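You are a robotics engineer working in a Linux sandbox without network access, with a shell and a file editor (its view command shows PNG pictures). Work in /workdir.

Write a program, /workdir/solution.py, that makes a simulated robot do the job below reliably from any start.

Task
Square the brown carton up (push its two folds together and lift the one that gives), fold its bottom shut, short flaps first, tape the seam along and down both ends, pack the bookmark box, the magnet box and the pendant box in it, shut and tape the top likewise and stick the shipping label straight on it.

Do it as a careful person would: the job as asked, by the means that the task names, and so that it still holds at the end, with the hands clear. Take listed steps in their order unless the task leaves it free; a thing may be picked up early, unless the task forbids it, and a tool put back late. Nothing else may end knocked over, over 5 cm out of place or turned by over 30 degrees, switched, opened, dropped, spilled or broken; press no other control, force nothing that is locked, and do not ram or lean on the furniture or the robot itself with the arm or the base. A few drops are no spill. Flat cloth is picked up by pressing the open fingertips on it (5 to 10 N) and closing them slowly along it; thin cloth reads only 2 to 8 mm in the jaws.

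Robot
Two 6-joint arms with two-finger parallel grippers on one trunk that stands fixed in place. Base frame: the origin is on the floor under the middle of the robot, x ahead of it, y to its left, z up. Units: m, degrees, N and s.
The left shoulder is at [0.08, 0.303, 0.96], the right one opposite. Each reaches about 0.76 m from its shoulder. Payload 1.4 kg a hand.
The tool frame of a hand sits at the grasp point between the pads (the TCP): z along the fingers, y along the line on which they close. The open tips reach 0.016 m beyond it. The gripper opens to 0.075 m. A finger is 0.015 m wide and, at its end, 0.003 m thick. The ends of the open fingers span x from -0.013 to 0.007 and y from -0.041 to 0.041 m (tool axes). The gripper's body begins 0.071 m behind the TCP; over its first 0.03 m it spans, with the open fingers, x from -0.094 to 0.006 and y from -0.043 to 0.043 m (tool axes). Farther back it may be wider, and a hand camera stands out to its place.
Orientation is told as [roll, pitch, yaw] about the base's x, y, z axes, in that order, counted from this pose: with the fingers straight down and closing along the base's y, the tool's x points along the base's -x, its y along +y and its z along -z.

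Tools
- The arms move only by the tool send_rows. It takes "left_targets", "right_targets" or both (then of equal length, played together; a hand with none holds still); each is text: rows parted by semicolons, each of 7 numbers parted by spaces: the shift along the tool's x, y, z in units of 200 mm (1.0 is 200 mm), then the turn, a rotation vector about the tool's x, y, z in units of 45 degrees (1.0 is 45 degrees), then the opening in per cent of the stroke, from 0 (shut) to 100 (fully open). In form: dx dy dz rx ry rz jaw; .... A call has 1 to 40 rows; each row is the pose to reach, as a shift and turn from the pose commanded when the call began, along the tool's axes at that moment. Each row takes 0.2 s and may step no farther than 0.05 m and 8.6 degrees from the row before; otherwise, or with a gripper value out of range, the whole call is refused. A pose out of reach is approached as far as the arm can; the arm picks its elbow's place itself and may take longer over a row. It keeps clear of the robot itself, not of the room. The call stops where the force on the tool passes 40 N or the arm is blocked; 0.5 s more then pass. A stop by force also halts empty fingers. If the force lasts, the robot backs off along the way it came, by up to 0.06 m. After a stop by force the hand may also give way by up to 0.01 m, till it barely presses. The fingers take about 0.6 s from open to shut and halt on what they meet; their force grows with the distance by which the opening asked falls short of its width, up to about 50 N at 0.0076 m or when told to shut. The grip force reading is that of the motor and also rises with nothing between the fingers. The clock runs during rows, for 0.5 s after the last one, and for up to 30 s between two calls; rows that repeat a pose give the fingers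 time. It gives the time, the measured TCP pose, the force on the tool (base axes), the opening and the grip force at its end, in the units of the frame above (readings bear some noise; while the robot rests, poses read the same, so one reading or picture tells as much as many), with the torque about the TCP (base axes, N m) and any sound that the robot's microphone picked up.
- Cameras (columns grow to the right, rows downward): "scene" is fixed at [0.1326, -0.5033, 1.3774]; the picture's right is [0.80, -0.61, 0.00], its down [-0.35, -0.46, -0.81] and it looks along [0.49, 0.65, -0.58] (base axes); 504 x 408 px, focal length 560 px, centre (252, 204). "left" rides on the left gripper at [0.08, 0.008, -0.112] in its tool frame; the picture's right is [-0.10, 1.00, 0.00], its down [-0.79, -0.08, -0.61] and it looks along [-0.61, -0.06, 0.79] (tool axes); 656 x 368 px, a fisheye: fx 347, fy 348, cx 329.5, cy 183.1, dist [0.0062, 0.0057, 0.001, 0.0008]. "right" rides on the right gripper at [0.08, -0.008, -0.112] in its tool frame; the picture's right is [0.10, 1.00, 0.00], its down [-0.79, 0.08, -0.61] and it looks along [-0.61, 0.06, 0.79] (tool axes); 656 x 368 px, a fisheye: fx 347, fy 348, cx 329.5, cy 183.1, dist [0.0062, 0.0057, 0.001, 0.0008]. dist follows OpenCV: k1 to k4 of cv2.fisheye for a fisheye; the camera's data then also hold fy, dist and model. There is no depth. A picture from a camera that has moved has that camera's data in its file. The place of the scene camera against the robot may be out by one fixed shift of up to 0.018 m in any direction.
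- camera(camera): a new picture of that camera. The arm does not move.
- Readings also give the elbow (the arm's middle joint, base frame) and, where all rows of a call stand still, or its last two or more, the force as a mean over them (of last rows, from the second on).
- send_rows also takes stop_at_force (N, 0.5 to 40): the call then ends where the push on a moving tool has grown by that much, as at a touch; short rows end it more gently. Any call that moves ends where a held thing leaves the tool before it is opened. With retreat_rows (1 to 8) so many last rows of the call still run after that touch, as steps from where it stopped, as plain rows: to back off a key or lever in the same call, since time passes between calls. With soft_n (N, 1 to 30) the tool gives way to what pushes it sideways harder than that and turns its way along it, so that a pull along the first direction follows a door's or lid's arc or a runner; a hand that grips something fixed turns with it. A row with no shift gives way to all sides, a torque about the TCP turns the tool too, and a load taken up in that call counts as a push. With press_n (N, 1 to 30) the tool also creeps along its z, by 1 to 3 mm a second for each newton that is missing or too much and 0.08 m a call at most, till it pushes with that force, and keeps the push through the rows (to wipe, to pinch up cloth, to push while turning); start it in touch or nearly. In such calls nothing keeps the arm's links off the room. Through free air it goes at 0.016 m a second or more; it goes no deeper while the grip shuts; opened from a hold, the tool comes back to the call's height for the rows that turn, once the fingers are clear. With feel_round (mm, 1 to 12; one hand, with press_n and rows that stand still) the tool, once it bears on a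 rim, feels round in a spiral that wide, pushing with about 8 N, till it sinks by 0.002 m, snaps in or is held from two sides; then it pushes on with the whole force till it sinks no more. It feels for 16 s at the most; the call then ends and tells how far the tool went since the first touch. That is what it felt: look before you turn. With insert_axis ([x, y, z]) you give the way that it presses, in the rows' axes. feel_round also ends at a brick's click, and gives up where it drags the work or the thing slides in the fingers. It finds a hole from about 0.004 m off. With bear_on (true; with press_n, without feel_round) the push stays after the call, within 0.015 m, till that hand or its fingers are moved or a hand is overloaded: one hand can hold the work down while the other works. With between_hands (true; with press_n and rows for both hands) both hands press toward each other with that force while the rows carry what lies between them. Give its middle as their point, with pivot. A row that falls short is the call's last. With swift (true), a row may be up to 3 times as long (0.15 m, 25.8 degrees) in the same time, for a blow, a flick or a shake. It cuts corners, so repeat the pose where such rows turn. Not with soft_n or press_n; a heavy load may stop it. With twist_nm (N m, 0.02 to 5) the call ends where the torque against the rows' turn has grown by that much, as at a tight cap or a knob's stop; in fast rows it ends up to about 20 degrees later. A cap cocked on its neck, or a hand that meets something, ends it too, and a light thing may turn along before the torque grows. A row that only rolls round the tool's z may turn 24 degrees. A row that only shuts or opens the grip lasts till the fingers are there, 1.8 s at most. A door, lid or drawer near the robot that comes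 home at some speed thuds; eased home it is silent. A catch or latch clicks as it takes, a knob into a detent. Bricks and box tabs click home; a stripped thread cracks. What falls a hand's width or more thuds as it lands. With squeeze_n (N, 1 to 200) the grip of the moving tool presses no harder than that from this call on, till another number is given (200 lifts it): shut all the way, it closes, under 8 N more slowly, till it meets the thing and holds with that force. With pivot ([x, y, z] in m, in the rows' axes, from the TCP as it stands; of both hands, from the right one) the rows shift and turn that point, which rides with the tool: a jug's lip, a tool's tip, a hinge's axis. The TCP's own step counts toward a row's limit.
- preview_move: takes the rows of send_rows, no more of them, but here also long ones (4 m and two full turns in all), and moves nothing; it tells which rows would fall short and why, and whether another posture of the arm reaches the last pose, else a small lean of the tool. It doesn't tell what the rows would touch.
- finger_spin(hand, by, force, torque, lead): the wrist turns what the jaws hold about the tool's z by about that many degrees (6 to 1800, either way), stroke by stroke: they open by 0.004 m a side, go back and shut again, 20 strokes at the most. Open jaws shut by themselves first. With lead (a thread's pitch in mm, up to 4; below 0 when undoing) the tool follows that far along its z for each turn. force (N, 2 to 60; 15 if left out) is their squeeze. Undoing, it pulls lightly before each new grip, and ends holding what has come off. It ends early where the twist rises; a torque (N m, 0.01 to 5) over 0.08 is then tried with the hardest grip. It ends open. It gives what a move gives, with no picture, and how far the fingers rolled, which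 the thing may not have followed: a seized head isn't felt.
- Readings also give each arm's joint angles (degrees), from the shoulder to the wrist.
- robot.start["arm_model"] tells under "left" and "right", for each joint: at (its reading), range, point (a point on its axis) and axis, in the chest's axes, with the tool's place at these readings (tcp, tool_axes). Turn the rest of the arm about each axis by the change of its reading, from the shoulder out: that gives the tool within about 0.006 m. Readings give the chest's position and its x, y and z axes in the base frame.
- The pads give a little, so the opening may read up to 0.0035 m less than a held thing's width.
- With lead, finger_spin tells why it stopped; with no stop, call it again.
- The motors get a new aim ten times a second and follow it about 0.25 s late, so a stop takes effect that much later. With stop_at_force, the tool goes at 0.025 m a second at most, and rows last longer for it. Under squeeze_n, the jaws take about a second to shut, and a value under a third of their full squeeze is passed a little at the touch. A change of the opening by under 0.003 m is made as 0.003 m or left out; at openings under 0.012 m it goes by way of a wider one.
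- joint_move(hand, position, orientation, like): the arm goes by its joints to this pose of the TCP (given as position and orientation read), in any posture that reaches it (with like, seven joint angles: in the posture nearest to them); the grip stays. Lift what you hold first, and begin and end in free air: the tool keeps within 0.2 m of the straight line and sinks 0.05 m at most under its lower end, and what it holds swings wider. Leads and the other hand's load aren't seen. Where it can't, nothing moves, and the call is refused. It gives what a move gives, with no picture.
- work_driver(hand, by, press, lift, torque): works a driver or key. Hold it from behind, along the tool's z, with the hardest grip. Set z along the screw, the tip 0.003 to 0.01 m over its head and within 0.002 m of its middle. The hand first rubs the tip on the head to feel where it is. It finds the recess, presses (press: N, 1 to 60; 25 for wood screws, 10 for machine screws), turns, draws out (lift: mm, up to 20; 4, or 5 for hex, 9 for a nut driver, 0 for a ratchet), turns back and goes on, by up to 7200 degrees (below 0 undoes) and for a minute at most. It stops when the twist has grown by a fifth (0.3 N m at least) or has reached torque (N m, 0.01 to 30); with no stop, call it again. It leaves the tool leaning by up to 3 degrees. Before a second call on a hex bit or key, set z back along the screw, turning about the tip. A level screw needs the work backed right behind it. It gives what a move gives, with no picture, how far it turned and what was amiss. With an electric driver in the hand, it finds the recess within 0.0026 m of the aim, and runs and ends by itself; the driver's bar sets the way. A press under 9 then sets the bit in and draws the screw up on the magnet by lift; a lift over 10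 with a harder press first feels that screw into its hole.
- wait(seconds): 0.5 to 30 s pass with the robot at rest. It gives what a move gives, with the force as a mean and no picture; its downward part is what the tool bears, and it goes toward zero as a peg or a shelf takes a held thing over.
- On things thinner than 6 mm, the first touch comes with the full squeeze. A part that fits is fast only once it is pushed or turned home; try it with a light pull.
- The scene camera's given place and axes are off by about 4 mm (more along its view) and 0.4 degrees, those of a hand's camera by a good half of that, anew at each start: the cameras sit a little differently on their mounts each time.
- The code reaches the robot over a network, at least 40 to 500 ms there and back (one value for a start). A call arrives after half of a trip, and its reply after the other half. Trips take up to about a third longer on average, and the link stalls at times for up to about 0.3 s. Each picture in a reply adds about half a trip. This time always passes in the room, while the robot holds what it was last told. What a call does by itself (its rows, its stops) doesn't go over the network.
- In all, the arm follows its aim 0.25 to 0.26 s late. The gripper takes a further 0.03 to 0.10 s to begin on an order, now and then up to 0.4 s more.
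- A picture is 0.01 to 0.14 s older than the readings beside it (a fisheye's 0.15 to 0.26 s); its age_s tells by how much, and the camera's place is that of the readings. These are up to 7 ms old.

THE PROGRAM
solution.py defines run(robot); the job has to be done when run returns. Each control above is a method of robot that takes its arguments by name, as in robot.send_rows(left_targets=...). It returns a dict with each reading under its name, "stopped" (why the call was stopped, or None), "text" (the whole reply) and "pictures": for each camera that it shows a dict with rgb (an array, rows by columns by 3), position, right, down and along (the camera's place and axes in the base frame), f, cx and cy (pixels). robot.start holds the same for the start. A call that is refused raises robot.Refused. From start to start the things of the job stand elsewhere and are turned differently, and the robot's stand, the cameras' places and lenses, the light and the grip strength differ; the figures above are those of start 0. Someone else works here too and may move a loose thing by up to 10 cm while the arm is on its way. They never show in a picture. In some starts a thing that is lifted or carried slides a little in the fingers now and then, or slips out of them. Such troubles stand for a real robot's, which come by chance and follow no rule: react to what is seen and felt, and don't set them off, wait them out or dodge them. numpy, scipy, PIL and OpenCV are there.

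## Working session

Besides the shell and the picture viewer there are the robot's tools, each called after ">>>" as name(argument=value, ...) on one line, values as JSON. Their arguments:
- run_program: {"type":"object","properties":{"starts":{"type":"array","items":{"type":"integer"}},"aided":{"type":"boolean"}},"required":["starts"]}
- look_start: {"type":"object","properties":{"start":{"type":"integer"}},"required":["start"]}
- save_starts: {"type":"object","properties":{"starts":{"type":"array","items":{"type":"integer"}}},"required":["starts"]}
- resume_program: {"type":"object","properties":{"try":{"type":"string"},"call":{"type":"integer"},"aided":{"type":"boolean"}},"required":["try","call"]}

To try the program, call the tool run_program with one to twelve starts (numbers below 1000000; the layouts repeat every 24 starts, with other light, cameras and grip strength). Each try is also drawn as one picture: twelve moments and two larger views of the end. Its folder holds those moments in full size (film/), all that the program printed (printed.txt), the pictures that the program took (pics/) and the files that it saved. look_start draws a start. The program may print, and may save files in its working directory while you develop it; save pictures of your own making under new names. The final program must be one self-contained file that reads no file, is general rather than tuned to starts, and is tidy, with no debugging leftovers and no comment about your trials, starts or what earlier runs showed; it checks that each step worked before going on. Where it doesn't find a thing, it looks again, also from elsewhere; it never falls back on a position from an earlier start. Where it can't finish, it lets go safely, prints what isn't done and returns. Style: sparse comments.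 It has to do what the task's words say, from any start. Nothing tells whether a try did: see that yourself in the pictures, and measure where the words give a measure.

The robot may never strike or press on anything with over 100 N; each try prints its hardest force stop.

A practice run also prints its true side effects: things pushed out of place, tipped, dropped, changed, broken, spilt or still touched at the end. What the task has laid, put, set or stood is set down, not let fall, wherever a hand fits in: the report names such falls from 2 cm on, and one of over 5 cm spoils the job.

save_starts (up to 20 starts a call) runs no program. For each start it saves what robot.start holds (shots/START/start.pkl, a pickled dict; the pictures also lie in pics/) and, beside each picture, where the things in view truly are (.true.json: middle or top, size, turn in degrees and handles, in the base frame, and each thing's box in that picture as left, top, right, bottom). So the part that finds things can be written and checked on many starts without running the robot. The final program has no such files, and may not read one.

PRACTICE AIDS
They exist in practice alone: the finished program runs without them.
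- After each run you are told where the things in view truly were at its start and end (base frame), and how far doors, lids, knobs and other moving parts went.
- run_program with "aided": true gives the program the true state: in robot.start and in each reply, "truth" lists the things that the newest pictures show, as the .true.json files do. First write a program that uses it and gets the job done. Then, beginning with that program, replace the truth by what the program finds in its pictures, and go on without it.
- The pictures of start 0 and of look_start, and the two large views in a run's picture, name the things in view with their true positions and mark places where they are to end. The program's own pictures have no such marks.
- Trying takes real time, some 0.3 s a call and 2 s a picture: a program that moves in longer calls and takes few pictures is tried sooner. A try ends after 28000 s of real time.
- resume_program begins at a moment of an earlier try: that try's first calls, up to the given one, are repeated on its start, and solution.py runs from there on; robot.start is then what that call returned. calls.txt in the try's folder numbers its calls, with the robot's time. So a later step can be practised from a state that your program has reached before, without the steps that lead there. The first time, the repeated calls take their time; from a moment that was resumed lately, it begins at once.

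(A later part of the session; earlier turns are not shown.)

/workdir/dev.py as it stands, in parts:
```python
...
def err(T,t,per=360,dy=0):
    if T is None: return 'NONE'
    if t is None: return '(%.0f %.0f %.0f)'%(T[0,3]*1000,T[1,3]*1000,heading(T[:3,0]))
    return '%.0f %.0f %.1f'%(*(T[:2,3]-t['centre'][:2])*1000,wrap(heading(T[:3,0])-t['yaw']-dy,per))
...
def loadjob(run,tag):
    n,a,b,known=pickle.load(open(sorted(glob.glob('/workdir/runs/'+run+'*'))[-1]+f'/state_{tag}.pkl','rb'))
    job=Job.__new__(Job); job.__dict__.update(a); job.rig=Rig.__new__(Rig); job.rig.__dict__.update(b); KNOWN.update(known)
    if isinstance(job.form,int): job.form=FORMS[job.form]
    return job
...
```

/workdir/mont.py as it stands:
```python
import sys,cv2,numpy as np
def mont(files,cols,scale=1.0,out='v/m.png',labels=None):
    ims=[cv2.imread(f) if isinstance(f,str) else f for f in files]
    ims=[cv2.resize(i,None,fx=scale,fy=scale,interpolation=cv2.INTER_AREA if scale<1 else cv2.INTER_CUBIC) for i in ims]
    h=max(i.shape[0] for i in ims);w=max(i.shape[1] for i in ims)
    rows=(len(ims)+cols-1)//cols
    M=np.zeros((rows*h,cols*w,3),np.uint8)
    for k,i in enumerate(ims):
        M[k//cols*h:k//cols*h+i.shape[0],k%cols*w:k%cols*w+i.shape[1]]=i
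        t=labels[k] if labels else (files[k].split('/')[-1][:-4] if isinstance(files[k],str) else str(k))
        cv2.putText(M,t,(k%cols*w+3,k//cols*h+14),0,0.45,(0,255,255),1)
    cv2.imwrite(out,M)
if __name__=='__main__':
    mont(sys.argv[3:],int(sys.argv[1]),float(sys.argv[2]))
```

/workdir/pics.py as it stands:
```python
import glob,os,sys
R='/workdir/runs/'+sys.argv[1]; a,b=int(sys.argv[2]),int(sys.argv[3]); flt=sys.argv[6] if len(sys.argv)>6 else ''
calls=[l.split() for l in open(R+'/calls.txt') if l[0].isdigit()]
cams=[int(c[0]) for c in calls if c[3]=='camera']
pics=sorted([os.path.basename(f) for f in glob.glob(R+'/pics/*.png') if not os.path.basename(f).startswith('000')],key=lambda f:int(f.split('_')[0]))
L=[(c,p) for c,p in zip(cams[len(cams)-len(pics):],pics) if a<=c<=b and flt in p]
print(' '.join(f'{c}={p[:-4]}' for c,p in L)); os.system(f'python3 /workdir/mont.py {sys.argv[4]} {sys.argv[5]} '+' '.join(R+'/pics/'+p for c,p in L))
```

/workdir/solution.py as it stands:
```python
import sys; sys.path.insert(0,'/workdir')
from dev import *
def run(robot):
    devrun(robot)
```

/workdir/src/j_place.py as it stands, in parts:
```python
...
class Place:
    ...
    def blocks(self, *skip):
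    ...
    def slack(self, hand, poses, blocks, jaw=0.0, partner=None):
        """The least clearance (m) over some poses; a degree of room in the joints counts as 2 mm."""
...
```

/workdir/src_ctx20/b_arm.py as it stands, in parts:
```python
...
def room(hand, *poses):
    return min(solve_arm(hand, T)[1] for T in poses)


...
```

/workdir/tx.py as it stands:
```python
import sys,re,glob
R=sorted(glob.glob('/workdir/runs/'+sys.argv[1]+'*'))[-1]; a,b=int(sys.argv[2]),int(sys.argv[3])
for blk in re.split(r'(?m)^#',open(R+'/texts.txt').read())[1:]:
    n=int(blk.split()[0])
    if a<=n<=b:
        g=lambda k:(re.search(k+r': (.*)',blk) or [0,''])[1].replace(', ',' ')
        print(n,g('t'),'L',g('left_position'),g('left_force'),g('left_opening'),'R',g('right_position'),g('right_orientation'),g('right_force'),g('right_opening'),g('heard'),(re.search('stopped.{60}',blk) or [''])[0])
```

```bash
cd /workdir && sed -n 1,140p src/j_place.py
```

```text
# ---------------------------------------------------------------- the work place

BODY = [Block(pose((-0.1, 0, 0.45)), (0.25, 0.6, 0.45)), Block(pose((-0.1, 0, 0.45)), (0.273, 0.6, 0.42)),
        Block(pose((-0.05, 0, 1.1)), (0.09, 0.1, 0.4))]
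GUN_PARTS = (((-0.085, -0.018, 0.029), (0.07, 0.013, 0.029)), ((0.037, 0.0075, 0.029), (0.053, 0.053, 0.029)),
             ((0.12, -0.04, 0.029), (0.035, 0.025, 0.029)))
FLAT_BULK = ((0.075, 0, 0.006), (0.185, FLAP_END, 0.006))


def lying(T, size):
    return Block(up(T, size[2] / 2), np.asarray(size) / 2)


def gun_blocks(G):
    return [Block(G @ pose(centre), half) for centre, half in GUN_PARTS]


def beside(balls, blocks):
    return min([1.0] + [float((b.distance(balls[:, :3]) - balls[:, 3]).min()) for b in blocks])


def footprint(C, hand, T):
    """The room, lined up with the frame C, that a hand at T takes near the table."""
    balls = placed(inv(C), np.vstack([arm_balls(hand, T, 0), placed(T, tip_balls(0))]))
    low = balls[balls[:, 2] - balls[:, 3] < 0.048]
    a, b = (low[:, :3] - low[:, 3:]).min(0), (low[:, :3] + low[:, 3:]).max(0)
    return Block(C @ pose((a + b) / 2), (b - a) / 2 + (0.004, 0.004, 0.1))


def first_good(options, score, enough):
    """The first option that scores enough, else the best; and its score."""
    best = (None, -1.0)
    for option in options:
        value = score(option)
        if value > best[1]:
            best = (option, value)
        if value >= enough:
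            break
    return best


class Place:
    """What stands where, how to look at it, and free travel between it."""

    def __init__(self, robot):
        self.rig = Rig(robot)
        self.boxes, self.gun, self.label, self.carton = {}, None, None, None
        self.form, self.shear, self.folded, self.bulk = None, 88.0, 0.0, FLAT_BULK
        self.edge, self.facing, self.wall, self.back = None, 0.0, 0.41, 0.39
        self.load, self.carried, self.station = dict.fromkeys(HANDS), None, None
        self.gun_home = self.gun_turned = self.feeder_home = self.bending = self.lost = None

    def set_edge(self, edge):
        self.edge, self.facing = edge, 15 * round(heading(edge[:3, 0]) / 15)

    def spot(self, ahead, left, yaw=0.0):
        """A pose on the table, counted from the robot's middle along the table's axes."""
        return flat_pose(0, 0, self.facing) @ flat_pose(ahead, left, yaw, 0)

    def leftward(self, point):
        return point[1] * cos(self.facing) - point[0] * sin(self.facing)

    def posture(self, hand, swing=4, lean=0, elbow=92, wrist=68):
        """A pose that faces the table; without angles, the one at rest."""
        return arm_frames(hand, vec(swing + MIRROR[hand] * self.facing, lean, elbow, wrist, 90, 0))[-1]

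    def blocks(self, *skip):
        out = BODY + [Block(self.spot(0.4, self.wall + 0.5), (1.0, 0.5, 1.0)),
                      Block(self.edge @ pose((self.back, 0, 0), rot(EY, 20)) @ pose((0.2, 0, 0.1)), (0.2, 0.32, 0.25))]
        out += [lying(T, BOXES[name][1]) for name, T in self.boxes.items() if name not in skip]
        if self.gun is not None and "gun" not in skip:
            out += gun_blocks(self.gun)
        if self.label is not None and "label" not in skip:
            out += [lying(self.label @ pose((0.026, 0, 0)), (0.12, 0.118, FEEDER_TOP)), Block(up(self.label, FEEDER_TOP), (*LABEL_HALF, 0))]
        if self.carton is not None and "carton" not in skip:
            out.append(Block(self.carton @ pose(self.bulk[0]), self.bulk[1]))
        return out

    def on_table(self, points):
        """How far the points stay behind the table's front edge."""
        return float(apply(inv(self.edge), points[..., :3])[..., 0].min())

    def slack(self, hand, poses, blocks, jaw=0.0, partner=None):
        """The least clearance (m) over some poses; a degree of room in the joints counts as 2 mm."""
        least = room(hand, *poses) * 0.002
        for T in poses if least > 0 else ():
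            balls = arm_balls(hand, T, jaw)
            least = min(least, clearance(balls, blocks), beside(placed(T, tip_balls(jaw)), blocks),
                        1.0 if partner is None else apart(balls, partner))
            if least > 0 and beside(balls, BODY) < 0.045:
                # The robot keeps clear of itself by its own readings.
                least = min(least, beside(arm_balls(hand, self.rig.corrected(hand, T, -1), jaw), BODY))
        return least

    def partner(self, hand):
        """The other arm: where it is, and where the robot takes it to be from this one."""
        h, rig = other(hand), self.rig
        balls = np.vstack([arm_balls(h, rig.at[h], rig.jaw[h]),
                           arm_balls(h, rig.read[h], rig.jaw[h]) + (rig.at[hand] - rig.read[hand])[:, 3]])
        return balls if self.load[h] is None else np.vstack([balls, placed(rig.at[h], self.load[h])])

    def travel(self, hand, goal, jaw=None, extra=()):
        rig, load, blocks, stops = self.rig, self.load[hand], self.blocks() + list(extra), 0
        for attempt in range(5):
            way = free_way(hand, rig.cmd[hand], goal, blocks, self.partner(hand), load, rig.jaw[hand] if jaw is None else jaw, stops)
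            stop = rig.move(speed=0.2 if load is None else 0.14, turn=40, jaw=jaw, **{hand: way})
            off = gap(rig.at[hand], goal)
            held_up = stop or off[0] > 0.035 or off[1] > 10
            if off[0] > 0.005 and load is None or held_up: print("  travel off", hand, stop, np.round(off, 3), (rig.at[hand] - goal)[:3, 3])  # DEBUG
            if not held_up and (off[0] < 0.008 or load is not None or attempt > stops):
                return
            rig.resync(hand)
            if held_up:
                stops += 1
                steps = [shifted(rig.cmd[hand], 0.025 * unit(d)) for d in itertools.product((-1, 0, 1), (-1, 0, 1), (0, 1)) if any(d)]
                rig.move(speed=0.06, **{hand: max(steps, key=lambda T: self.slack(hand, [T], blocks, rig.jaw[hand], self.partner(hand)))})
        raise Failed(f"the {hand} arm does not get through")

    def rest(self, *hands):
        for h in hands:
            if max(gap(self.rig.cmd[h], self.posture(h))) > 0.01:
                self.travel(h, self.posture(h), jaw=0.0)

    def back_off(self):
        rig = self.rig
        rig.resync(*HANDS)
        rig.move(speed=0.06, **{h: up(rig.at[h], 0.04) for h in HANDS})

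    def snapshot(self, hand):
        self.rig.wait(0.5)
        return self.rig.look(hand)

    def view_from(self, hand, target, distances=(0.22, 0.3), elevations=(50, 90), near=None, avoid=(), extra=(), show=None, side=EZ):
        """A picture of a point from its given side, in a posture close to near and far from the pictures in avoid."""
        blocks, partner = self.blocks() + list(extra), self.partner(hand)
        q = solve_arm(hand, self.rig.cmd[hand] if near is None else near)[0]

        def cost(T):
            eye = apply(T, CAMERA)
            return (np.abs(solve_arm(hand, T)[0] - q).max() + 600 * max(0, 0.52 - unit(eye - target) @ side)
```

```bash
cd /workdir && cat dev.py | head -120; cat sl.sh; cat go.sh; ls runs/112_start1054 | head -30
```

```text
# development loader: everything in src/ in one namespace, plus logging against the truth
import glob, pickle, json, os, sys, time, atexit, traceback
os.environ['OMP_NUM_THREADS']=os.environ['OPENBLAS_NUM_THREADS']='1'
for _f in sorted(glob.glob('/workdir/src/*.py')):
    exec(compile(open(_f).read(), _f, 'exec'))
cv2.setNumThreads(1)
np.set_printoptions(precision=3, suppress=True, linewidth=170)
KNOWN={}
def to_rpy(R): return Rotation.from_matrix(R @ DOWN).as_euler("xyz", degrees=True)
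FORMS=[None,TUBE,TALL,UPTURNED,OPEN,SHUT,AJAR[UPTURNED],AJAR[SHUT],LYING,GAPING[UPTURNED],GAPING[SHUT]]
def truth(reply):
    t = reply.get('truth') or []
    if isinstance(t, dict): t = t['things']
    d = {x['name'].replace('brown carton ', ''): x for x in t}
    KNOWN.update(d); return d
def start_truth(n):
    T = {}
    for s in (n % 24, n % 24 + 24):
        for c in ('scene', 'left', 'right'):
            f = f'/workdir/shots/{s}/pics/000_{c}.true.json'
            if os.path.exists(f):
                for t in json.load(open(f))['things']: T[t['name'].replace('brown carton ', '')] = t
    return T
def angles(d=None):
    d=KNOWN if d is None else d
    return ' '.join(f"{''.join(w[0] if w!='back' else 'k' for w in k.split()[:-1])}{'W' if k.endswith('wall') else ''}={v['now']:.0f}" for k, v in sorted(d.items()) if k=='left wall' or 'flap' in k and abs(v['now'])>2)
def kframe(d=None):
    d=KNOWN if d is None else d
    l,r=vec(*d['left wall']['centre']),vec(*d['right wall']['centre'])
    u=unit(r-l); v=-unit(d['left wall']['axis']); v=unit(v-u*(u@v))
    return pose((l+r)/2,np.c_[u,v,np.cross(u,v)])
def err(T,t,per=360,dy=0):
    if T is None: return 'NONE'
    if t is None: return '(%.0f %.0f %.0f)'%(T[0,3]*1000,T[1,3]*1000,heading(T[:3,0]))
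    return '%.0f %.0f %.1f'%(*(T[:2,3]-t['centre'][:2])*1000,wrap(heading(T[:3,0])-t['yaw']-dy,per))
def keep(v,name):
    pickle.dump(v.__dict__,open(name+'.pkl','wb')); cv2.imwrite(name+'.png',v.rgb[...,::-1])
def load(f):
    v=View.__new__(View); v.__dict__=pickle.load(open(f,'rb')); return v
def ortho(v,T,xr,yr,res=0.0005,grid=0.02):
    xs=np.arange(xr[0],xr[1],res);ys=np.arange(yr[1],yr[0],-res)
    P=np.stack([*np.meshgrid(xs,ys),np.zeros((len(ys),len(xs)))],-1)
    uv=v.project(apply(T,P)).astype(np.float32)
    return cv2.remap(v.rgb[...,::-1],uv[...,0],uv[...,1],cv2.INTER_CUBIC).copy()
class Counted:
    # counts calls, keeps the truth and the replies' texts
    def __init__(self,robot,n0=0):
        self._r=robot; self.n=n0; self.start=robot.start; self.Refused=robot.Refused; self.txt=open('texts.txt','w'); truth(robot.start)
    def __getattr__(self,name):
        def call(**kw):
            self.n+=1
            r=getattr(self._r,name)(**kw); truth(r)
            odd={k:v for k,v in r.items() if not k.startswith(('left_','right_','chest')) and 'joints allow' not in k and k not in('t','stopped','text','pictures','truth','arm_model','stops so far') and v!='rip'}
            if r.get('stopped'): odd['stopped']=r['stopped']
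            if name!='camera': self.txt.write(f'#{self.n} {name} '+r['text']+'\n'); self.txt.flush()
            if odd and name!='camera': print(f'   !#{self.n}',str(odd)[:200])
            return r
        return call
def st(rig, tag='', hands=HANDS):
    s = f"[#{rig.robot.n} {rig.last['t']:.0f}s] {tag}"
    for h in hands:
        s += f" | {h[0]} p={rig.at[h][:3,3]} e={((rig.at[h][:3, 3] - rig.cmd[h][:3, 3]) * 1000).round(0)} F={rig.force(h)} o={rig.opening(h)*1000:.1f}"
    print(s)
def save(job,tag):
    r=job.rig.robot; job.rig.robot=None; job.rig.__dict__.pop('seen',None)
    pickle.dump((r.n,{k:(FORMS.index(v) if k=='form' else v) for k,v in job.__dict__.items() if k!='rig'},job.rig.__dict__,dict(KNOWN)),open(f'state_{tag}.pkl','wb')); job.rig.robot=r
    print(f'== {tag} done at call {r.n}, {job.rig.last["t"]:.0f} s')
def begin(robot,cls,resume=None):
    sys.stdout=open('log.txt','w',buffering=1)
    if not resume: return cls(Counted(robot))
    n,a,b,known=pickle.load(open(f'/workdir/runs/{resume[0]}/state_{resume[1]}.pkl','rb'))
    job=cls.__new__(cls); job.folded=0.0; job.__dict__.update(a); job.rig=Rig.__new__(Rig); job.rig.__dict__.update(b); job.rig.robot=Counted(robot,n); KNOWN.update(known)
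    if isinstance(job.form,int): job.form=FORMS[job.form]
    return job
def report(job):
    s='   '
    K=KNOWN
    if job.carton is not None and job.form is None: s+='flat '+err(job.carton,K.get('brown carton'))
    elif job.carton is not None:
        try:
            T=kframe(); d=apply(inv(job.carton),T[:3,3])*1000
            s+='carton true-in-frame %s yaw %.1f z-axis %s'%(d.round(0),wrap(heading(T[:3,0])-heading(job.carton[:3,0]),180),T[:3,2].round(2))
        except Exception as e: s+=repr(e)
    s+=' '+angles()+' | '+' '.join(k[0]+' '+err(T,K.get(k+' box'),90)+' |' for k,T in job.boxes.items())+' gun '+err(job.gun,K.get('red tape gun'))
    print(s)
def devrun(robot,resume=None,upto=99,before=None):
    job=begin(robot,Job,resume); job.report=None; del job.report
    first=0 if not resume else int(resume[1])+1
    try:
        if before: before(job)
        for i,(name,step) in enumerate(job.steps()):
            if first<=i<=upto:
                t=time.process_time(); print('--',i,name,time.strftime('%H:%M:%S'))
                job.attempt(step); job.rig.look('scene'); report(job); print('   cpu %.0f'%(time.process_time()-t)); save(job,str(i))
    except Exception:
        print('\n'.join(l for l in traceback.format_exc().splitlines() if l.startswith('  File') or not l.startswith(' '))[-700:]); st(job.rig,'END'); job.rig.look('scene'); report(job)
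    return job
def picview(png,cast=None):
    d=json.load(open(png[:-4]+'.json')); d['rgb']=cv2.imread(png)[...,::-1]
    return View(d,cast)
def runviews(run,rig):
    # (name, view) for every picture of a run, posed as the rig would
    import re
    R=sorted(glob.glob('/workdir/runs/'+run+'*'))[-1]; reads=[]
    for blk in re.split(r'(?m)^#',open(R+'/texts.txt').read())[1:]:
        g=lambda k:eval(re.search(k+r': (.*)',blk)[1])
        reads.append({h:(pose(g(h+'_position'),from_rpy(g(h+'_orientation'))),g(h+'_opening')) for h in HANDS})
    for f in sorted(glob.glob(R+'/pics/*.png'),key=lambda f:int(os.path.basename(f).split('_')[0])):
        cam=f[:-4].split('_')[-1]
        if cam=='scene': continue
        d=json.load(open(f[:-4]+'.json')); d['rgb']=cv2.imread(f)[...,::-1]
        r=min(reads,key=lambda r:norm(apply(r[cam][0],(0.08,-0.008*MIRROR[cam],-0.112))-d['position']))
        for h in HANDS: rig.read[h]=r[h][0]; rig.at[h]=rig.corrected(h,r[h][0]); rig.last[h+'_opening']=r[h][1]
        yield os.path.basename(f)[:-4],rig.look(cam,d)
def loadjob(run,tag):
    n,a,b,known=pickle.load(open(sorted(glob.glob('/workdir/runs/'+run+'*'))[-1]+f'/state_{tag}.pkl','rb'))
    job=Job.__new__(Job); job.__dict__.update(a); job.rig=Rig.__new__(Rig); job.rig.__dict__.update(b); KNOWN.update(known)
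    if isinstance(job.form,int): job.form=FORMS[job.form]
    return job
def overlay(v,P,name):
#!/bin/bash
# sl.sh RUN START STEP
awk "/^-- $3 /,/^== $3 /" /workdir/runs/$1_start$2/log.txt | grep -v "${X:-zzzz}" | sed 's/  */ /g' | cut -c1-${W:-170} | head -${T:-40}
#!/bin/bash
# go.sh [rundir tag [upto]]
cd /workdir
if [ -z "$1" ]; then A=""; else R=$(basename $(ls -d runs/$1_* | head -1)); [ -n "$4" ] && R=$1_start$4; A=",('$R','$2'),${3:-99}"; python3 -c "
import sys; sys.path.insert(0,'/workdir')
from dev import *
print('$R call',pickle.load(open('/workdir/runs/$R/state_$2.pkl','rb'))[0])"; fi
cat > solution.py <<E
import sys; sys.path.insert(0,'/workdir')
from dev import *
def run(robot):
    devrun(robot$A)
E
calls.txt
film
film.png
log.txt
pics
printed.txt
solution.py
state_0.pkl
state_1.pkl
state_2.pkl
state_3.pkl
state_4.pkl
texts.txt
```

```bash
cd /workdir && cat > t107.py <<'E'
from dev import *
for run in ('112_start1054','112_start1030','112_start1078'):
    job=loadjob(run,'4' if run!='112_start1078' else '3')
    print(run,err(job.gun,None),err(job.gun_turned,None),err(job.gun_home,None),err(job.station,None), err(job.edge,None))
    for G in (job.gun,job.gun_turned):
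        for g in (TURNING,WORKING):
            P=[G@g,up(G@g,0.06)]
            print('  room',round(room('right',*P),1),[round(job.slack('right',P,[b],GUN_JAW),3) for b in job.blocks('gun')])
E
python3 t107.py; W=200 T=70 ./sl.sh 112 1030 10
```

```text
112_start1054 (89 -702 -6) (79 -689 -5) (94 -703 -44) (440 -230 -89) (182 -314 -46)
  room 25.5 [0.022, 0.022, 0.022, 0.022, 0.022, 0.022, 0.022, 0.005, 0.022, 0.022, 0.022]
  room 30.5 [0.024, 0.024, 0.024, 0.024, 0.024, 0.024, 0.024, 0.004, 0.024, 0.024, 0.024]
  room 22.5 [0.022, 0.022, 0.022, 0.022, 0.022, 0.022, 0.022, 0.011, 0.022, 0.022, 0.022]
  room 33.2 [0.024, 0.024, 0.024, 0.024, 0.024, 0.024, 0.024, 0.015, 0.024, 0.024, 0.024]
112_start1030 (100 -711 -5) (90 -707 -5) (90 -707 -45) (450 -220 -85) (182 -318 -46)
  room 25.8 [0.022, 0.022, 0.022, 0.022, 0.022, 0.022, 0.02, 0.022, 0.022, 0.022, 0.022]
  room 30.2 [0.024, 0.024, 0.024, 0.024, 0.024, 0.024, 0.019, 0.024, 0.024, 0.024, 0.024]
  room 24.6 [0.022, 0.022, 0.022, 0.022, 0.022, 0.022, 0.022, 0.022, 0.022, 0.022, 0.022]
  room 31.3 [0.024, 0.024, 0.024, 0.024, 0.024, 0.024, 0.024, 0.024, 0.024, 0.024, 0.024]
112_start1078 (105 -708 -5) (97 -707 -5) (97 -707 -44) (450 -210 -85) (180 -318 -44)
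  room 27.1 [0.022, 0.022, 0.022, 0.022, 0.022, 0.022, 0.022, 0.022, 0.022, 0.022, 0.022]
  room 29.0 [0.024, 0.024, 0.024, 0.024, 0.024, 0.024, 0.024, 0.024, 0.024, 0.024, 0.024]
  room 25.7 [0.022, 0.022, 0.022, 0.022, 0.022, 0.022, 0.022, 0.022, 0.022, 0.022, 0.022]
  room 30.3 [0.024, 0.024, 0.024, 0.024, 0.024, 0.024, 0.024, 0.024, 0.024, 0.024, 0.024]
-- 10 shutting its top 07:15:48
 fit left [ 2.9 -2.9 0.2 0. -5. ] 0.80
 fit right [-2.8 3. -0.2 0. -2.5] 0.88
 !#506 {'stopped in row 12 (right hand)': 'the force on the tool passed its limit at 43 N (the readings are from after the stop); the commanded pose is now the measured one', 'stopped': 'stopped in ro
 !#508 {'stopped in row 3 (left hand)': "the force on the tool changed by as much as was asked; the commanded pose now lies on the row's line, as far along as the tool got", 'stopped': "stopped in row
 !#510 {'stopped in row 9 (right hand)': "the force on the tool changed by as much as was asked; the commanded pose now lies on the row's line, as far along as the tool got", 'stopped': "stopped in ro
[#512 1160s] short | l p=[ 0.439 -0.091 0.853] e=[0. 0. 0.] F=[-0.1 0.5 1.2] o=0.0 | r p=[ 0.454 -0.328 0.883] e=[0. 0. 0.] F=[-2.4 -1.5 0.1] o=0.0
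 kb=90 kt=5 fb=90 lb=90 lt=2 lW=88 rb=90
 !#514 {'stopped in row 6 (left hand)': 'the force on the tool passed its limit at 46 N (the readings are from after the stop); the commanded pose is now the measured one', 'stopped': 'stopped in row 
 travel off right None [0.013 3.302] [-0.006 0.008 0.008]
 travel off left None [0.007 1.973] [ 0.003 -0.005 0.003]
 goal 12 F [3. 3.] [15. 11.] kb=90 kt=11 fb=90 ft=10 lb=90 lW=88 rb=90
 goal 23 F [2. 2.1] [19. 18.] kb=90 kt=16 fb=90 ft=15 lb=90 lW=88 rb=90
 goal 30 F [2.4 2.7] [24. 23.] kb=90 kt=20 fb=90 ft=20 lb=90 lW=88 rb=90
 goal 32 F [3.4 3.9] [26. 30.] kb=90 kt=23 fb=90 ft=26 lb=90 lW=88 rb=90
 goal 35 F [4.1 3.8] [30. 32.] kb=90 kt=27 fb=90 ft=27 lb=90 lW=88 rb=90
 goal 39 F [4.6 4. ] [34. 33.] kb=90 kt=32 fb=90 ft=27 lb=90 lW=88 rb=90
 goal 42 F [5.3 4.9] [38. 36.] kb=90 kt=35 fb=90 ft=29 lb=90 lW=88 rb=90
 goal 45 F [5.8 5.7] [43. 40.] kb=90 kt=39 fb=90 ft=33 lb=90 lW=88 rb=90
 goal 49 F [5.6 6.2] [46. 45.] kb=90 kt=42 fb=90 ft=38 lb=90 lW=88 rb=90
 goal 54 F [5.7 6.4] [51. 49.] kb=90 kt=48 fb=90 ft=42 lb=90 lW=88 rb=90
 goal 58 F [5.8 6.9] [55. 53.] kb=90 kt=51 fb=90 ft=47 lb=90 lW=88 rb=90
 goal 65 F [5.9 7.5] [63. 63.] kb=90 kt=58 fb=90 ft=58 lb=90 lW=88 rb=90
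 goal 75 F [5.6 7.1] [71. 75.] kb=90 kt=66 fb=90 ft=71 lb=90 lW=88 rb=90
 goal 83 F [5.7 6.4] [77. 82.] kb=90 kt=71 fb=90 ft=80 lb=90 lW=88 rb=90
 goal 89 F [6.4 6.1] [87. 91.] kb=90 kt=76 fb=90 ft=90 lb=90 lW=88 rb=90
 travel off left None [0.006 1.683] [ 0.003 -0.004 -0.004]
 fit left [12.1 -9.8 -0.2 0. -2. ] 0.88
 fit right [-5. 2.5 -0.5 0. -2.6] 1.00
 carton true-in-frame [-7. 14. 52.] yaw 1.2 z-axis [-1. -0.09 0. ] kb=90 kt=44 fb=90 ft=53 lb=90 lW=88 rb=90 | gun -30 3 -1.0
 cpu 3
== 10 done at call 558, 1232 s
```

```bash
cd /workdir && cat src/i_poses.py
```

```text
# ---------------------------------------------------------------- hand poses
# A carton frame lies on the table; its x runs along the seam to the robot's right, its y away from the robot.

TIP = vec(-0.003, 0, 0.016)
FOLD_TILT = {"left": 30, "right": 24}
FOLD_CORNER = {"left": 0.0028, "right": 0.0023}
FLOOR = 0.011


def up(T, height):
    return shifted(T, EZ * height)


def tip_at(point, R, spot=TIP):
    return pose(point - R @ spot, R)


def inward(C, hand):
    return -MIRROR[hand] * C[:3, 0]


def end_axes(C, hand, tilt, pitch, skew=0.0):
    """Shut fingers at the hand's end of the carton, tilted away from it and pitched toward the robot."""
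    upright = aim(inward(C, hand) * sin(tilt) - EZ * cos(tilt), -C[:3, 1])
    return rot(EZ, -MIRROR[hand] * skew) @ rot(C[:3, 0], pitch) @ upright


def at_fold(C, hand, along, height, extra_tilt=0.0):
    R = end_axes(C, hand, FOLD_TILT[hand] + extra_tilt, 20, 12)
    corner = (0.007, 0.003 * np.sign(R[:, 1] @ inward(C, hand)), 0.016)
    return tip_at(apply(C, (along, 0, height + FOLD_CORNER[hand])), R, corner)


def fold_at(angle):
    """Where the right fold stands, along and over the flat carton, with the end walls at this angle."""
    return 0.11 + 0.15 * cos(angle), 0.15 * (sin(angle) - sin(2))


def before_fold(C, hand, height, angle=2):
    along, raised = (FOLD_A - 0.011, 0) if hand == "left" else vec(0.016, 0) + fold_at(angle)
    return at_fold(C, hand, along, raised + height)


def on_flat(hand, along, across, pitch):
    """The shut fingers on top of the flat carton, in its frame."""
    return tip_at((along, across, np.interp(along, (FOLD_A, 0.04), (0.0068, 0.0122)) + 0.002), end_axes(np.eye(4), hand, 35, pitch))


def leaving_fold(C):
    return [at_fold(C, "left", along, height, 5) for along, height in ((-0.135, 0.04), (-0.17, 0.1), (-0.26, 0.16))]


def on_ridge(C, angle, force):
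    """The right fingers on the raised fold while the end walls stand at this angle."""
    point = apply(C, (0.1145 + 0.15 * cos(angle), 0, 0.007 + 0.15 * sin(angle)))
    slant = max(0, 115 - angle)
    push = -(EZ * cos(slant) + C[:3, 0] * sin(slant)) * force
    return pushing("right", tip_at(point, end_axes(C, "right", -40, 28), (-0.003, 0, 0.003)), (push, point))


def on_end(C, hand, across, height, pitch, force=0.0, off=0.0, weight=0.0):
    """A corner of the fingertips on an end wall; two of them make a hinge. The flaps are too slippery for that."""
    R, n = end_axes(C, hand, 40, pitch, 8), inward(C, hand)
    point = apply(C, (0, across, height)) - n * (HALF_L + off)
    T = tip_at(point, R, (0.007, 0.003 * np.sign(R[:, 1] @ n), 0.016))
    return pushing(hand, T, (n * force + EZ * weight / 2, point))


def racking(E, hand, shear, force=0.0, off=0.0):
    """A fingertip beside the middle of an end wall of the standing tube, whose long walls run askew by this angle."""
    s = MIRROR[hand]
    T = on_end(E @ pose(s * 0.11 * vec(cos(shear) - 1, sin(shear), 0)), hand, s * 0.035, 0.115, 22, off=off)
    point = apply(T, TIP)
    return pushing(hand, T, (unit((E[:3, 3] - point) * (1, 1, 0)) * force, point))


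FINGER_RIDGES = np.vstack([chain((x, s * 0.003, 0.016), (back, s * 0.0143, -0.025), 21) - TIP
                           for x, back in ((0.006, 0.008), (-0.012, -0.05)) for s in (-1, 1)])


def on_flap(hand, hinge, inside, angle, radius, R, force=0.0, off=0.0):
    """The fingers against the outside of a flap that has turned inward by this angle."""
    outside, outward = EZ * sin(angle) - inside * cos(angle), inside * sin(angle) + EZ * cos(angle)
    ridges = FINGER_RIDGES @ R.T
    deepest = (ridges[ridges @ outward < 0.075 - radius] @ outside).min()
    point = hinge + outward * radius + outside * (0.0035 + off)
    return pushing(hand, tip_at(point - outside * deepest, R), (-outside * force, point))


def stretch(C, hand):
    """From 0 to 1: how much a hand has to lean in order to reach the carton."""
    return np.clip((norm(C[:2, 3] - (0.06, -0.3 * MIRROR[hand])) - 0.6) / 0.05, 0, 1)


def on_short_flap(C, hand, deck, angle, force=0.0, off=0.0):
    """Past level the fingers move toward the crease, so that the camera stays above the long flaps."""
    n, radius, far = inward(C, hand), np.interp(angle, (105, 135, 160), (0.057, 0.044, 0.036)), stretch(C, hand)
    R = end_axes(C, hand, np.interp(angle, (0, 60, 110, 140), (30, 25, 14, 3)) + 9 * far, 20 + 10 * far)
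    return on_flap(hand, apply(C, (0, 0.01 * far - 0.012, deck - 0.0065)) - n * 0.11, n, angle, radius, R, force, off)


def on_long_flap(C, hand, deck, angle, force=0.0, off=0.0):
    """The left hand pushes the near flap, the right hand hooks the far one."""
    s = MIRROR[hand]
    R = end_axes(C, hand, 36, np.interp(angle, (0, 70), (33, 20)))
    hinge = apply(C, (s * np.interp(angle, (30, 80), (0, 0.012)), s * 0.075, deck - 0.0022))
    return on_flap(hand, hinge, -s * C[:3, 1], angle, 0.057, R, force, off)


def over_long_flap(C, hand, deck):
    """Above the upright flap; the right hand pitches on, which spares reach."""
    T = up(on_long_flap(C, hand, deck, 0, off=0.015), 0.037)
    return tip_at(apply(T, TIP), rot(C[:3, 0], 6 * (hand == "right")) @ T[:3, :3])


def astride(C, height, force=0.0, along=-0.07):
    """The open left fingers on both long flaps."""
    point, far = apply(C, (along, 0, height)), stretch(C, "left")
    ahead = rot(EZ, 22 * far) @ C[:3, 0] * (1 + 0.25 * far)
    return pushing("left", tip_at(point, aim(ahead - EZ, -ahead), (0.007, 0, 0.016)), (-EZ * force, point))


def steadying(C, height, style, force=0.0):
    """The shut left fingers on the top, out of the gun's way."""
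    along, across, bearing, slope, roll = style
    ahead, point = C[:3, 0] * cos(bearing) - C[:3, 1] * sin(bearing), apply(C, (along, across, height))
    R = aim(ahead * cos(slope) - EZ * sin(slope), -ahead) @ rot(EZ, roll)
    return pushing("left", tip_at(point, R), (-EZ * force, point))


# The gun's frame lies on the table under it. It is turned with one grasp and worked with the other.
GUN_WEIGHT, GUN_MASS, ROLLER = 4.7, vec(0.025, -0.005, 0.026), vec(0.1415, -0.0505, 0.029)
TURNING = pose((-0.058, -0.018, 0.024), aim(EX * sin(25) - EZ * cos(25), -EX))
WORKING = pose((-0.046, -0.018, 0.024), aim(-EZ, EX))
GUN_GRASPS = [TURNING, WORKING] + [pose(TURNING[:3, 3], aim(EX * sin(a) - EZ * cos(a), side * EX))
                                   for side, a in ((-1, 0), (-1, 40), (1, 20), (1, -15))]
GUN_BALLS = np.vstack([chain((-0.145, -0.018, 0.029, 0.017), (-0.02, -0.018, 0.029, 0.017), 6),
                       [(0.037 + 0.03 * cos(a), 0.0075 + 0.03 * sin(a), 0.029, 0.029) for a in range(0, 360, 45)],
                       [(0.095, -0.035, 0.029, 0.029), (*ROLLER, 0.024)]])


def bearing_gun(G, grasp, *loads):
    return pushing("right", G @ grasp, (EZ * GUN_WEIGHT, apply(G, GUN_MASS)), *loads)


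def upended(G, angle):
    """The gun raised about its nose."""
    return turned(G, apply(G, (0.15, 0, 0)) * (1, 1, 0) + EZ * TABLE, np.cross(EZ, G[:3, 0]), angle)


def by_handle(G, angle, side, tilt):
    """The hand on its handle's end meanwhile, tilted toward the nose."""
    return pose(apply(upended(G, angle), (-0.12, -0.018, 0.033)), aim(G[:3, 0] * sin(tilt) - EZ * cos(tilt), side * G[:3, 0]))


def rolling(C, along, height, lean):
    """The gun with its roller's axle at this place over the seam, its handle leaning to the left."""
    u = C[:3, 0]
    x, y = u * sin(lean) - EZ * cos(lean), u * cos(lean) + EZ * sin(lean)
    return tip_at(apply(C, (along, 0, height)), np.column_stack([x, y, np.cross(x, y)]), ROLLER)


def taping(C, along, height, lean, force=0.0, bearing=90.0):
    """The right hand's pose for it; bearing tells from where the roller presses: 0 right, 90 above, 180 left."""
    G = rolling(C, along, height, lean)
    return bearing_gun(G, WORKING, (-(C[:3, 0] * cos(bearing) + EZ * sin(bearing)) * force, apply(G, ROLLER)))


def tearing_off(deck, lean):
    return (-0.128, deck + 0.03, lean * 0.8), (-0.1, deck + 0.075, lean * 0.5), (-0.05, deck + 0.105, lean * 0.2)


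def box_balls(name):
    size = BOXES[name][1]
    r = size[2] / 2
    xs, ys = [np.linspace(-1, 1, math.ceil(s / r / 2) + 1) * (s / 2 - 0.7 * r) for s in size[:2]]
    return np.array([(x, y, r, r) for x in xs for y in ys])


def box_grasp(name, turn, lean, offset=0.0):
    """The hand in a box's frame; it leans toward its camera's side and grips that much off the middle."""
    tips = 0.008 if name == "bookmark" else 0.012
    height = tips + 0.016 * cos(lean) + max(0.008 * sin(lean), -0.013 * sin(lean))
    return flat_pose(0, 0, turn, 0) @ pose((offset, 0, height), aim(-EZ * cos(lean) - EX * sin(lean), EX))


def pressing(point, bearing, tilt, side):
    """Shut fingers with the long edge of their tip on a level face."""
    ahead = vec(cos(bearing), sin(bearing), 0)
    return tip_at(point, aim(ahead * sin(tilt) - EZ * cos(tilt), side * np.cross(EZ, ahead)))


PACKING_OFFSET = 0.016
# Across the carton, the level set on, and the hand's tilt toward the robot, which lifts the wrist over the far flap.
SEATS = {"bookmark": (0.041, FLOOR, 18), "magnet": (-0.023, FLOOR, 0), "pendant": (-0.016, FLOOR + 0.032, 0)}


def packing_way(C, name, lean):
    """Poses of the right hand from above the flaps down to the box's seat; the heel goes in before the camera."""
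    across, floor, tilt = SEATS[name]
    held = box_grasp(name, 0, lean, PACKING_OFFSET)
    reach = BOXES[name][1] / 2
    height = floor + held[2, 3] * cos(tilt) + 0.6 * reach[1] * sin(tilt) + 0.4 * reach[0] * abs(sin(lean + 7))
    height = max(height, 0.047 - 0.1 * sin(tilt))
    keys = ((0.03, 0.005, 0.235, 18), (0.03, 0.003, 0.17, 8), (0.03, 0, 0.115, tilt / 2), (0.014, across * 0.8, 0.09, tilt),
            (0.014, across, max(0.072, height + 0.008), tilt), (PACKING_OFFSET, across, height, tilt))
    return [C @ pose((a, b, z), rot(EX, t) @ box_grasp(name, 0, -7)[:3, :3]) for a, b, z, t in keys]


LABEL_PLACE, LABEL_JAW = vec(0, -0.029, SHUT.height), 0.036
FEEDER_BACK = vec(0.069, 0, FEEDER_TOP)
FEEDER_BALLS = np.array([(x, y, 0.04, 0.02) for x in np.linspace(-0.035, 0.066, 5) for y in (-0.039, 0, 0.039)])


def label_axes(side, twist, pitch, roll=0.0):
    """The hand with its camera on either side; it twists within the pads' plane, so that the label only bends across."""
    return aim(EX * cos(pitch) - EZ * sin(pitch), side * EY) @ rot(EY, twist) @ rot(EZ, roll)


def peeling(label, side, twist, pitch, roll):
    """The left hand's poses: before the label's free end, on it, and on the way out and up."""
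    keys = ((0.047, 0.012), (0.03, 0), (0, 0), (0.032, 0.005), (0.06, 0.052), (0.06, 0.124))
    return [label @ tip_at((0.015 - LABEL_HALF[0] - out, 0, FEEDER_TOP + height),
                           label_axes(side, twist, pitch, roll * (0.3 + out / 0.08)), (0, 0, 0.016)) for out, height in keys]


def laying(C, side, twist):
    """Its poses as it lays the label on the near flap, and as it leaves."""
    keys = ((-0.045, 0.11), (-0.043, 0.067), (-0.05, 0.042), (-0.057, 0.015), (-0.09, 0.022), (-0.14, 0.07))
    return [C @ pose(LABEL_PLACE + (along, 0, height), label_axes(side, twist, 20)) for along, height in keys]


def dabbing(C, pitch, along, across, height, force=0.0):
    """The shut right fingers over the label."""
    point = apply(C, LABEL_PLACE + (along, across, height))
    return pushing("right", tip_at(point, end_axes(C, "right", 25, pitch)), (-EZ * force, point))
```

```bash
cd /workdir && python3 tx.py 112_start1030 500 516; sed -n 498,516p runs/112_start1030/calls.txt | cut -c1-200; W=200 T=70 ./sl.sh 112 1030 9 | tail -8; ls runs/112_start1030/pics | tail -3
```

```text
500 1116.8 L [0.293 0.0079 0.9519] [-1.4 0.2 0.7] 0.0 R [0.3601 -0.4318 0.9705] [-2.9 -19.7 7.9] [2.0 -0.9 0.0] 0.0  
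501 1118.3 L [0.293 0.0079 0.9519] [0.5 0.5 0.2] 0.0 R [0.3598 -0.4316 0.9703] [-2.8 -19.7 7.8] [1.5 -1.1 0.4] 0.0  
503 1121.2 L [0.4404 -0.0584 0.9151] [0.2 -0.8 1.8] 0.0 R [0.3598 -0.4315 0.9703] [-2.8 -19.7 7.8] [1.7 0.2 -0.2] 0.0  
504 1123.0 L [0.4405 -0.0586 0.9151] [0.1 -0.9 0.4] 0.0 R [0.4637 -0.3625 0.9039] [26.6 -24.0 8.5] [-3.2 1.9 -0.9] 0.0  
505 1124.6 L [0.4429 -0.0822 0.9173] [-2.8 2.4 -0.3] 0.0 R [0.4596 -0.3383 0.9043] [27.3 -23.6 8.7] [3.2 -1.5 0.3] 0.0  
506 1128.0 L [0.4505 -0.0918 0.8638] [0.7 0.2 4.9] 0.0 R [0.4737 -0.331 0.8789] [0.1 -26.2 15.9] [-1.3 -3.9 1.1] 0.0  stopped in row 12 (right hand): the force on the tool passed its li
507 1129.5 L [0.4506 -0.0918 0.8636] [1.9 1.2 6.3] 0.0 R [0.4738 -0.3308 0.879] [0.3 -26.2 15.9] [-0.4 -4.5 1.2] 0.0  
508 1131.4 L [0.4506 -0.0913 0.8636] [1.1 0.4 5.1] 0.0 R [0.4754 -0.3331 0.8797] [-1.4 -26.8 16.5] [-2.2 -0.8 -0.1] 0.0  stopped in row 3 (left hand): the force on the tool changed by as m
509 1132.9 L [0.4507 -0.0913 0.8636] [1.6 1.1 4.8] 0.0 R [0.4754 -0.3328 0.8797] [-1.3 -26.8 16.5] [-3.4 -0.6 0.3] 0.0  
510 1136.9 L [0.4496 -0.0845 0.8635] [-1.4 2.5 0.9] 0.0 R [0.4708 -0.3192 0.8833] [12.4 -25.4 11.8] [-3.3 -1.1 -0.4] 0.0  stopped in row 9 (right hand): the force on the tool changed by as 
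511 1138.4 L [0.4496 -0.0845 0.8635] [1.0 2.9 1.8] 0.0 R [0.4708 -0.3191 0.8834] [12.5 -25.4 11.8] [-2.3 -0.4 -0.8] 0.0  
512 1159.5 L [0.4496 -0.0845 0.8635] [-0.1 0.5 1.2] 0.0 R [0.4708 -0.3191 0.8834] [12.5 -25.4 11.8] [-2.4 -1.5 0.1] 0.0  
514 1162.8 L [0.4464 -0.0902 0.8581] [-0.4 3.5 3.9] 0.0003 R [0.4815 -0.3363 0.8869] [8.6 -27.0 13.6] [2.1 -1.9 -0.7] 0.0  stopped in row 6 (left hand): the force on the tool passed its limi
515 1164.2 L [0.4465 -0.0902 0.8576] [-1.8 5.3 4.0] 0.0003 R [0.4815 -0.3363 0.8869] [8.7 -27.0 13.5] [1.6 -3.4 -0.3] 0.0  
516 1170.0 L [0.4474 -0.0921 0.8569] [-1.9 2.4 2.2] 0.0 R [0.566 -0.1939 0.9579] [38.5 -42.8 5.2] [1.0 -0.1 0.4] 0.0  
498 1111.8 s wait
499 1112.4 s camera
500 1116.8 s send_rows
501 1118.3 s wait
502 1118.8 s camera
503 1121.2 s send_rows
504 1123.0 s send_rows
505 1124.6 s send_rows
506 1128.0 s send_rows
507 1129.5 s wait
508 1131.4 s send_rows
509 1132.9 s wait
510 1136.9 s send_rows
511 1138.4 s wait
512 1159.5 s wait
513 1160.0 s camera
514 1162.8 s send_rows
515 1164.2 s wait
516 1170.0 s send_rows
[#474 1050s] pick pendant (173, 36, 0.0) | r p=[ 0.515 -0.561 0.772] e=[ 1. -1. 2.] F=[ 0.4 -0.2 0.5] o=74.9
 box pendant 1 0.85 [-1.5 -1.5 -3. ] 1.00 0.42
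[#485 1074s] pick pendant (90, -7, 0.016) | r p=[ 0.492 -0.51 0.771] e=[ 0. -2. 1.] F=[-2.3 1.2 0. ] o=74.9
[#489 1096s] seat | r p=[ 0.441 -0.233 0.812] e=[ 0. -1. -0.] F=[0.4 0.3 1. ] o=53.1
 inside pendant 0.62
 carton true-in-frame [-7. 12. 52.] yaw 1.8 z-axis [-0.99 -0.11 0. ] kb=90 kt=5 fb=90 lb=90 lW=88 rb=90 | gun -30 3 -1.0
 cpu 2
== 9 done at call 496, 1106 s
995_left.png
998_right.json
998_right.png
```

```bash
cd /workdir && python3 pics.py 112_start1030 496 516 2 1.0; grep -A22 '^#506' runs/112_start1030/texts.txt | cut -c1-200
```

```text
496=537_scene 499=540_left 502=543_right 513=554_scene
#506 send_rows t: 1128.0
left_position: [0.4505, -0.0918, 0.8638]
left_orientation: [-16.2, -31.7, 2.3]
left_force: [0.7, 0.2, 4.9]
left_torque: [0.04, 0.22, 0.1]
left_opening: 0.0
left_gripper_force: 40.3
left_joint angles: [45.5, 43.9, 0.0, 75.1, 27.3, 100.8, 39.9]
left_elbow: [0.202, 0.155, 1.1499]
right_position: [0.4737, -0.331, 0.8789]
right_orientation: [0.1, -26.2, 15.9]
right_force: [-1.3, -3.9, 1.1]
right_torque: [0.14, 0.06, 0.08]
right_opening: 0.0
right_gripper_force: 0.0
right_joint angles: [-6.1, 21.6, 0.0, 103.2, 30.8, 80.4, -19.9]
right_elbow: [0.1772, -0.3121, 1.2051]
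left joints allow a turn about the tool's z of: [160.0, -70.0]
right joints allow a turn about the tool's z of: [140.0, -100.0]
chest position: [0.0001, 0.0002, 0.96]
chest axes: [[1.0, 0.0, 0.0001], [0.0, 1.0, 0.0], [-0.0001, 0.0, 1.0]]
stops so far: 1, the hardest at 43 N
stopped in row 12 (right hand): the force on the tool passed its limit at 43 N (the readings are from after the stop); the commanded pose is now the measured one
```

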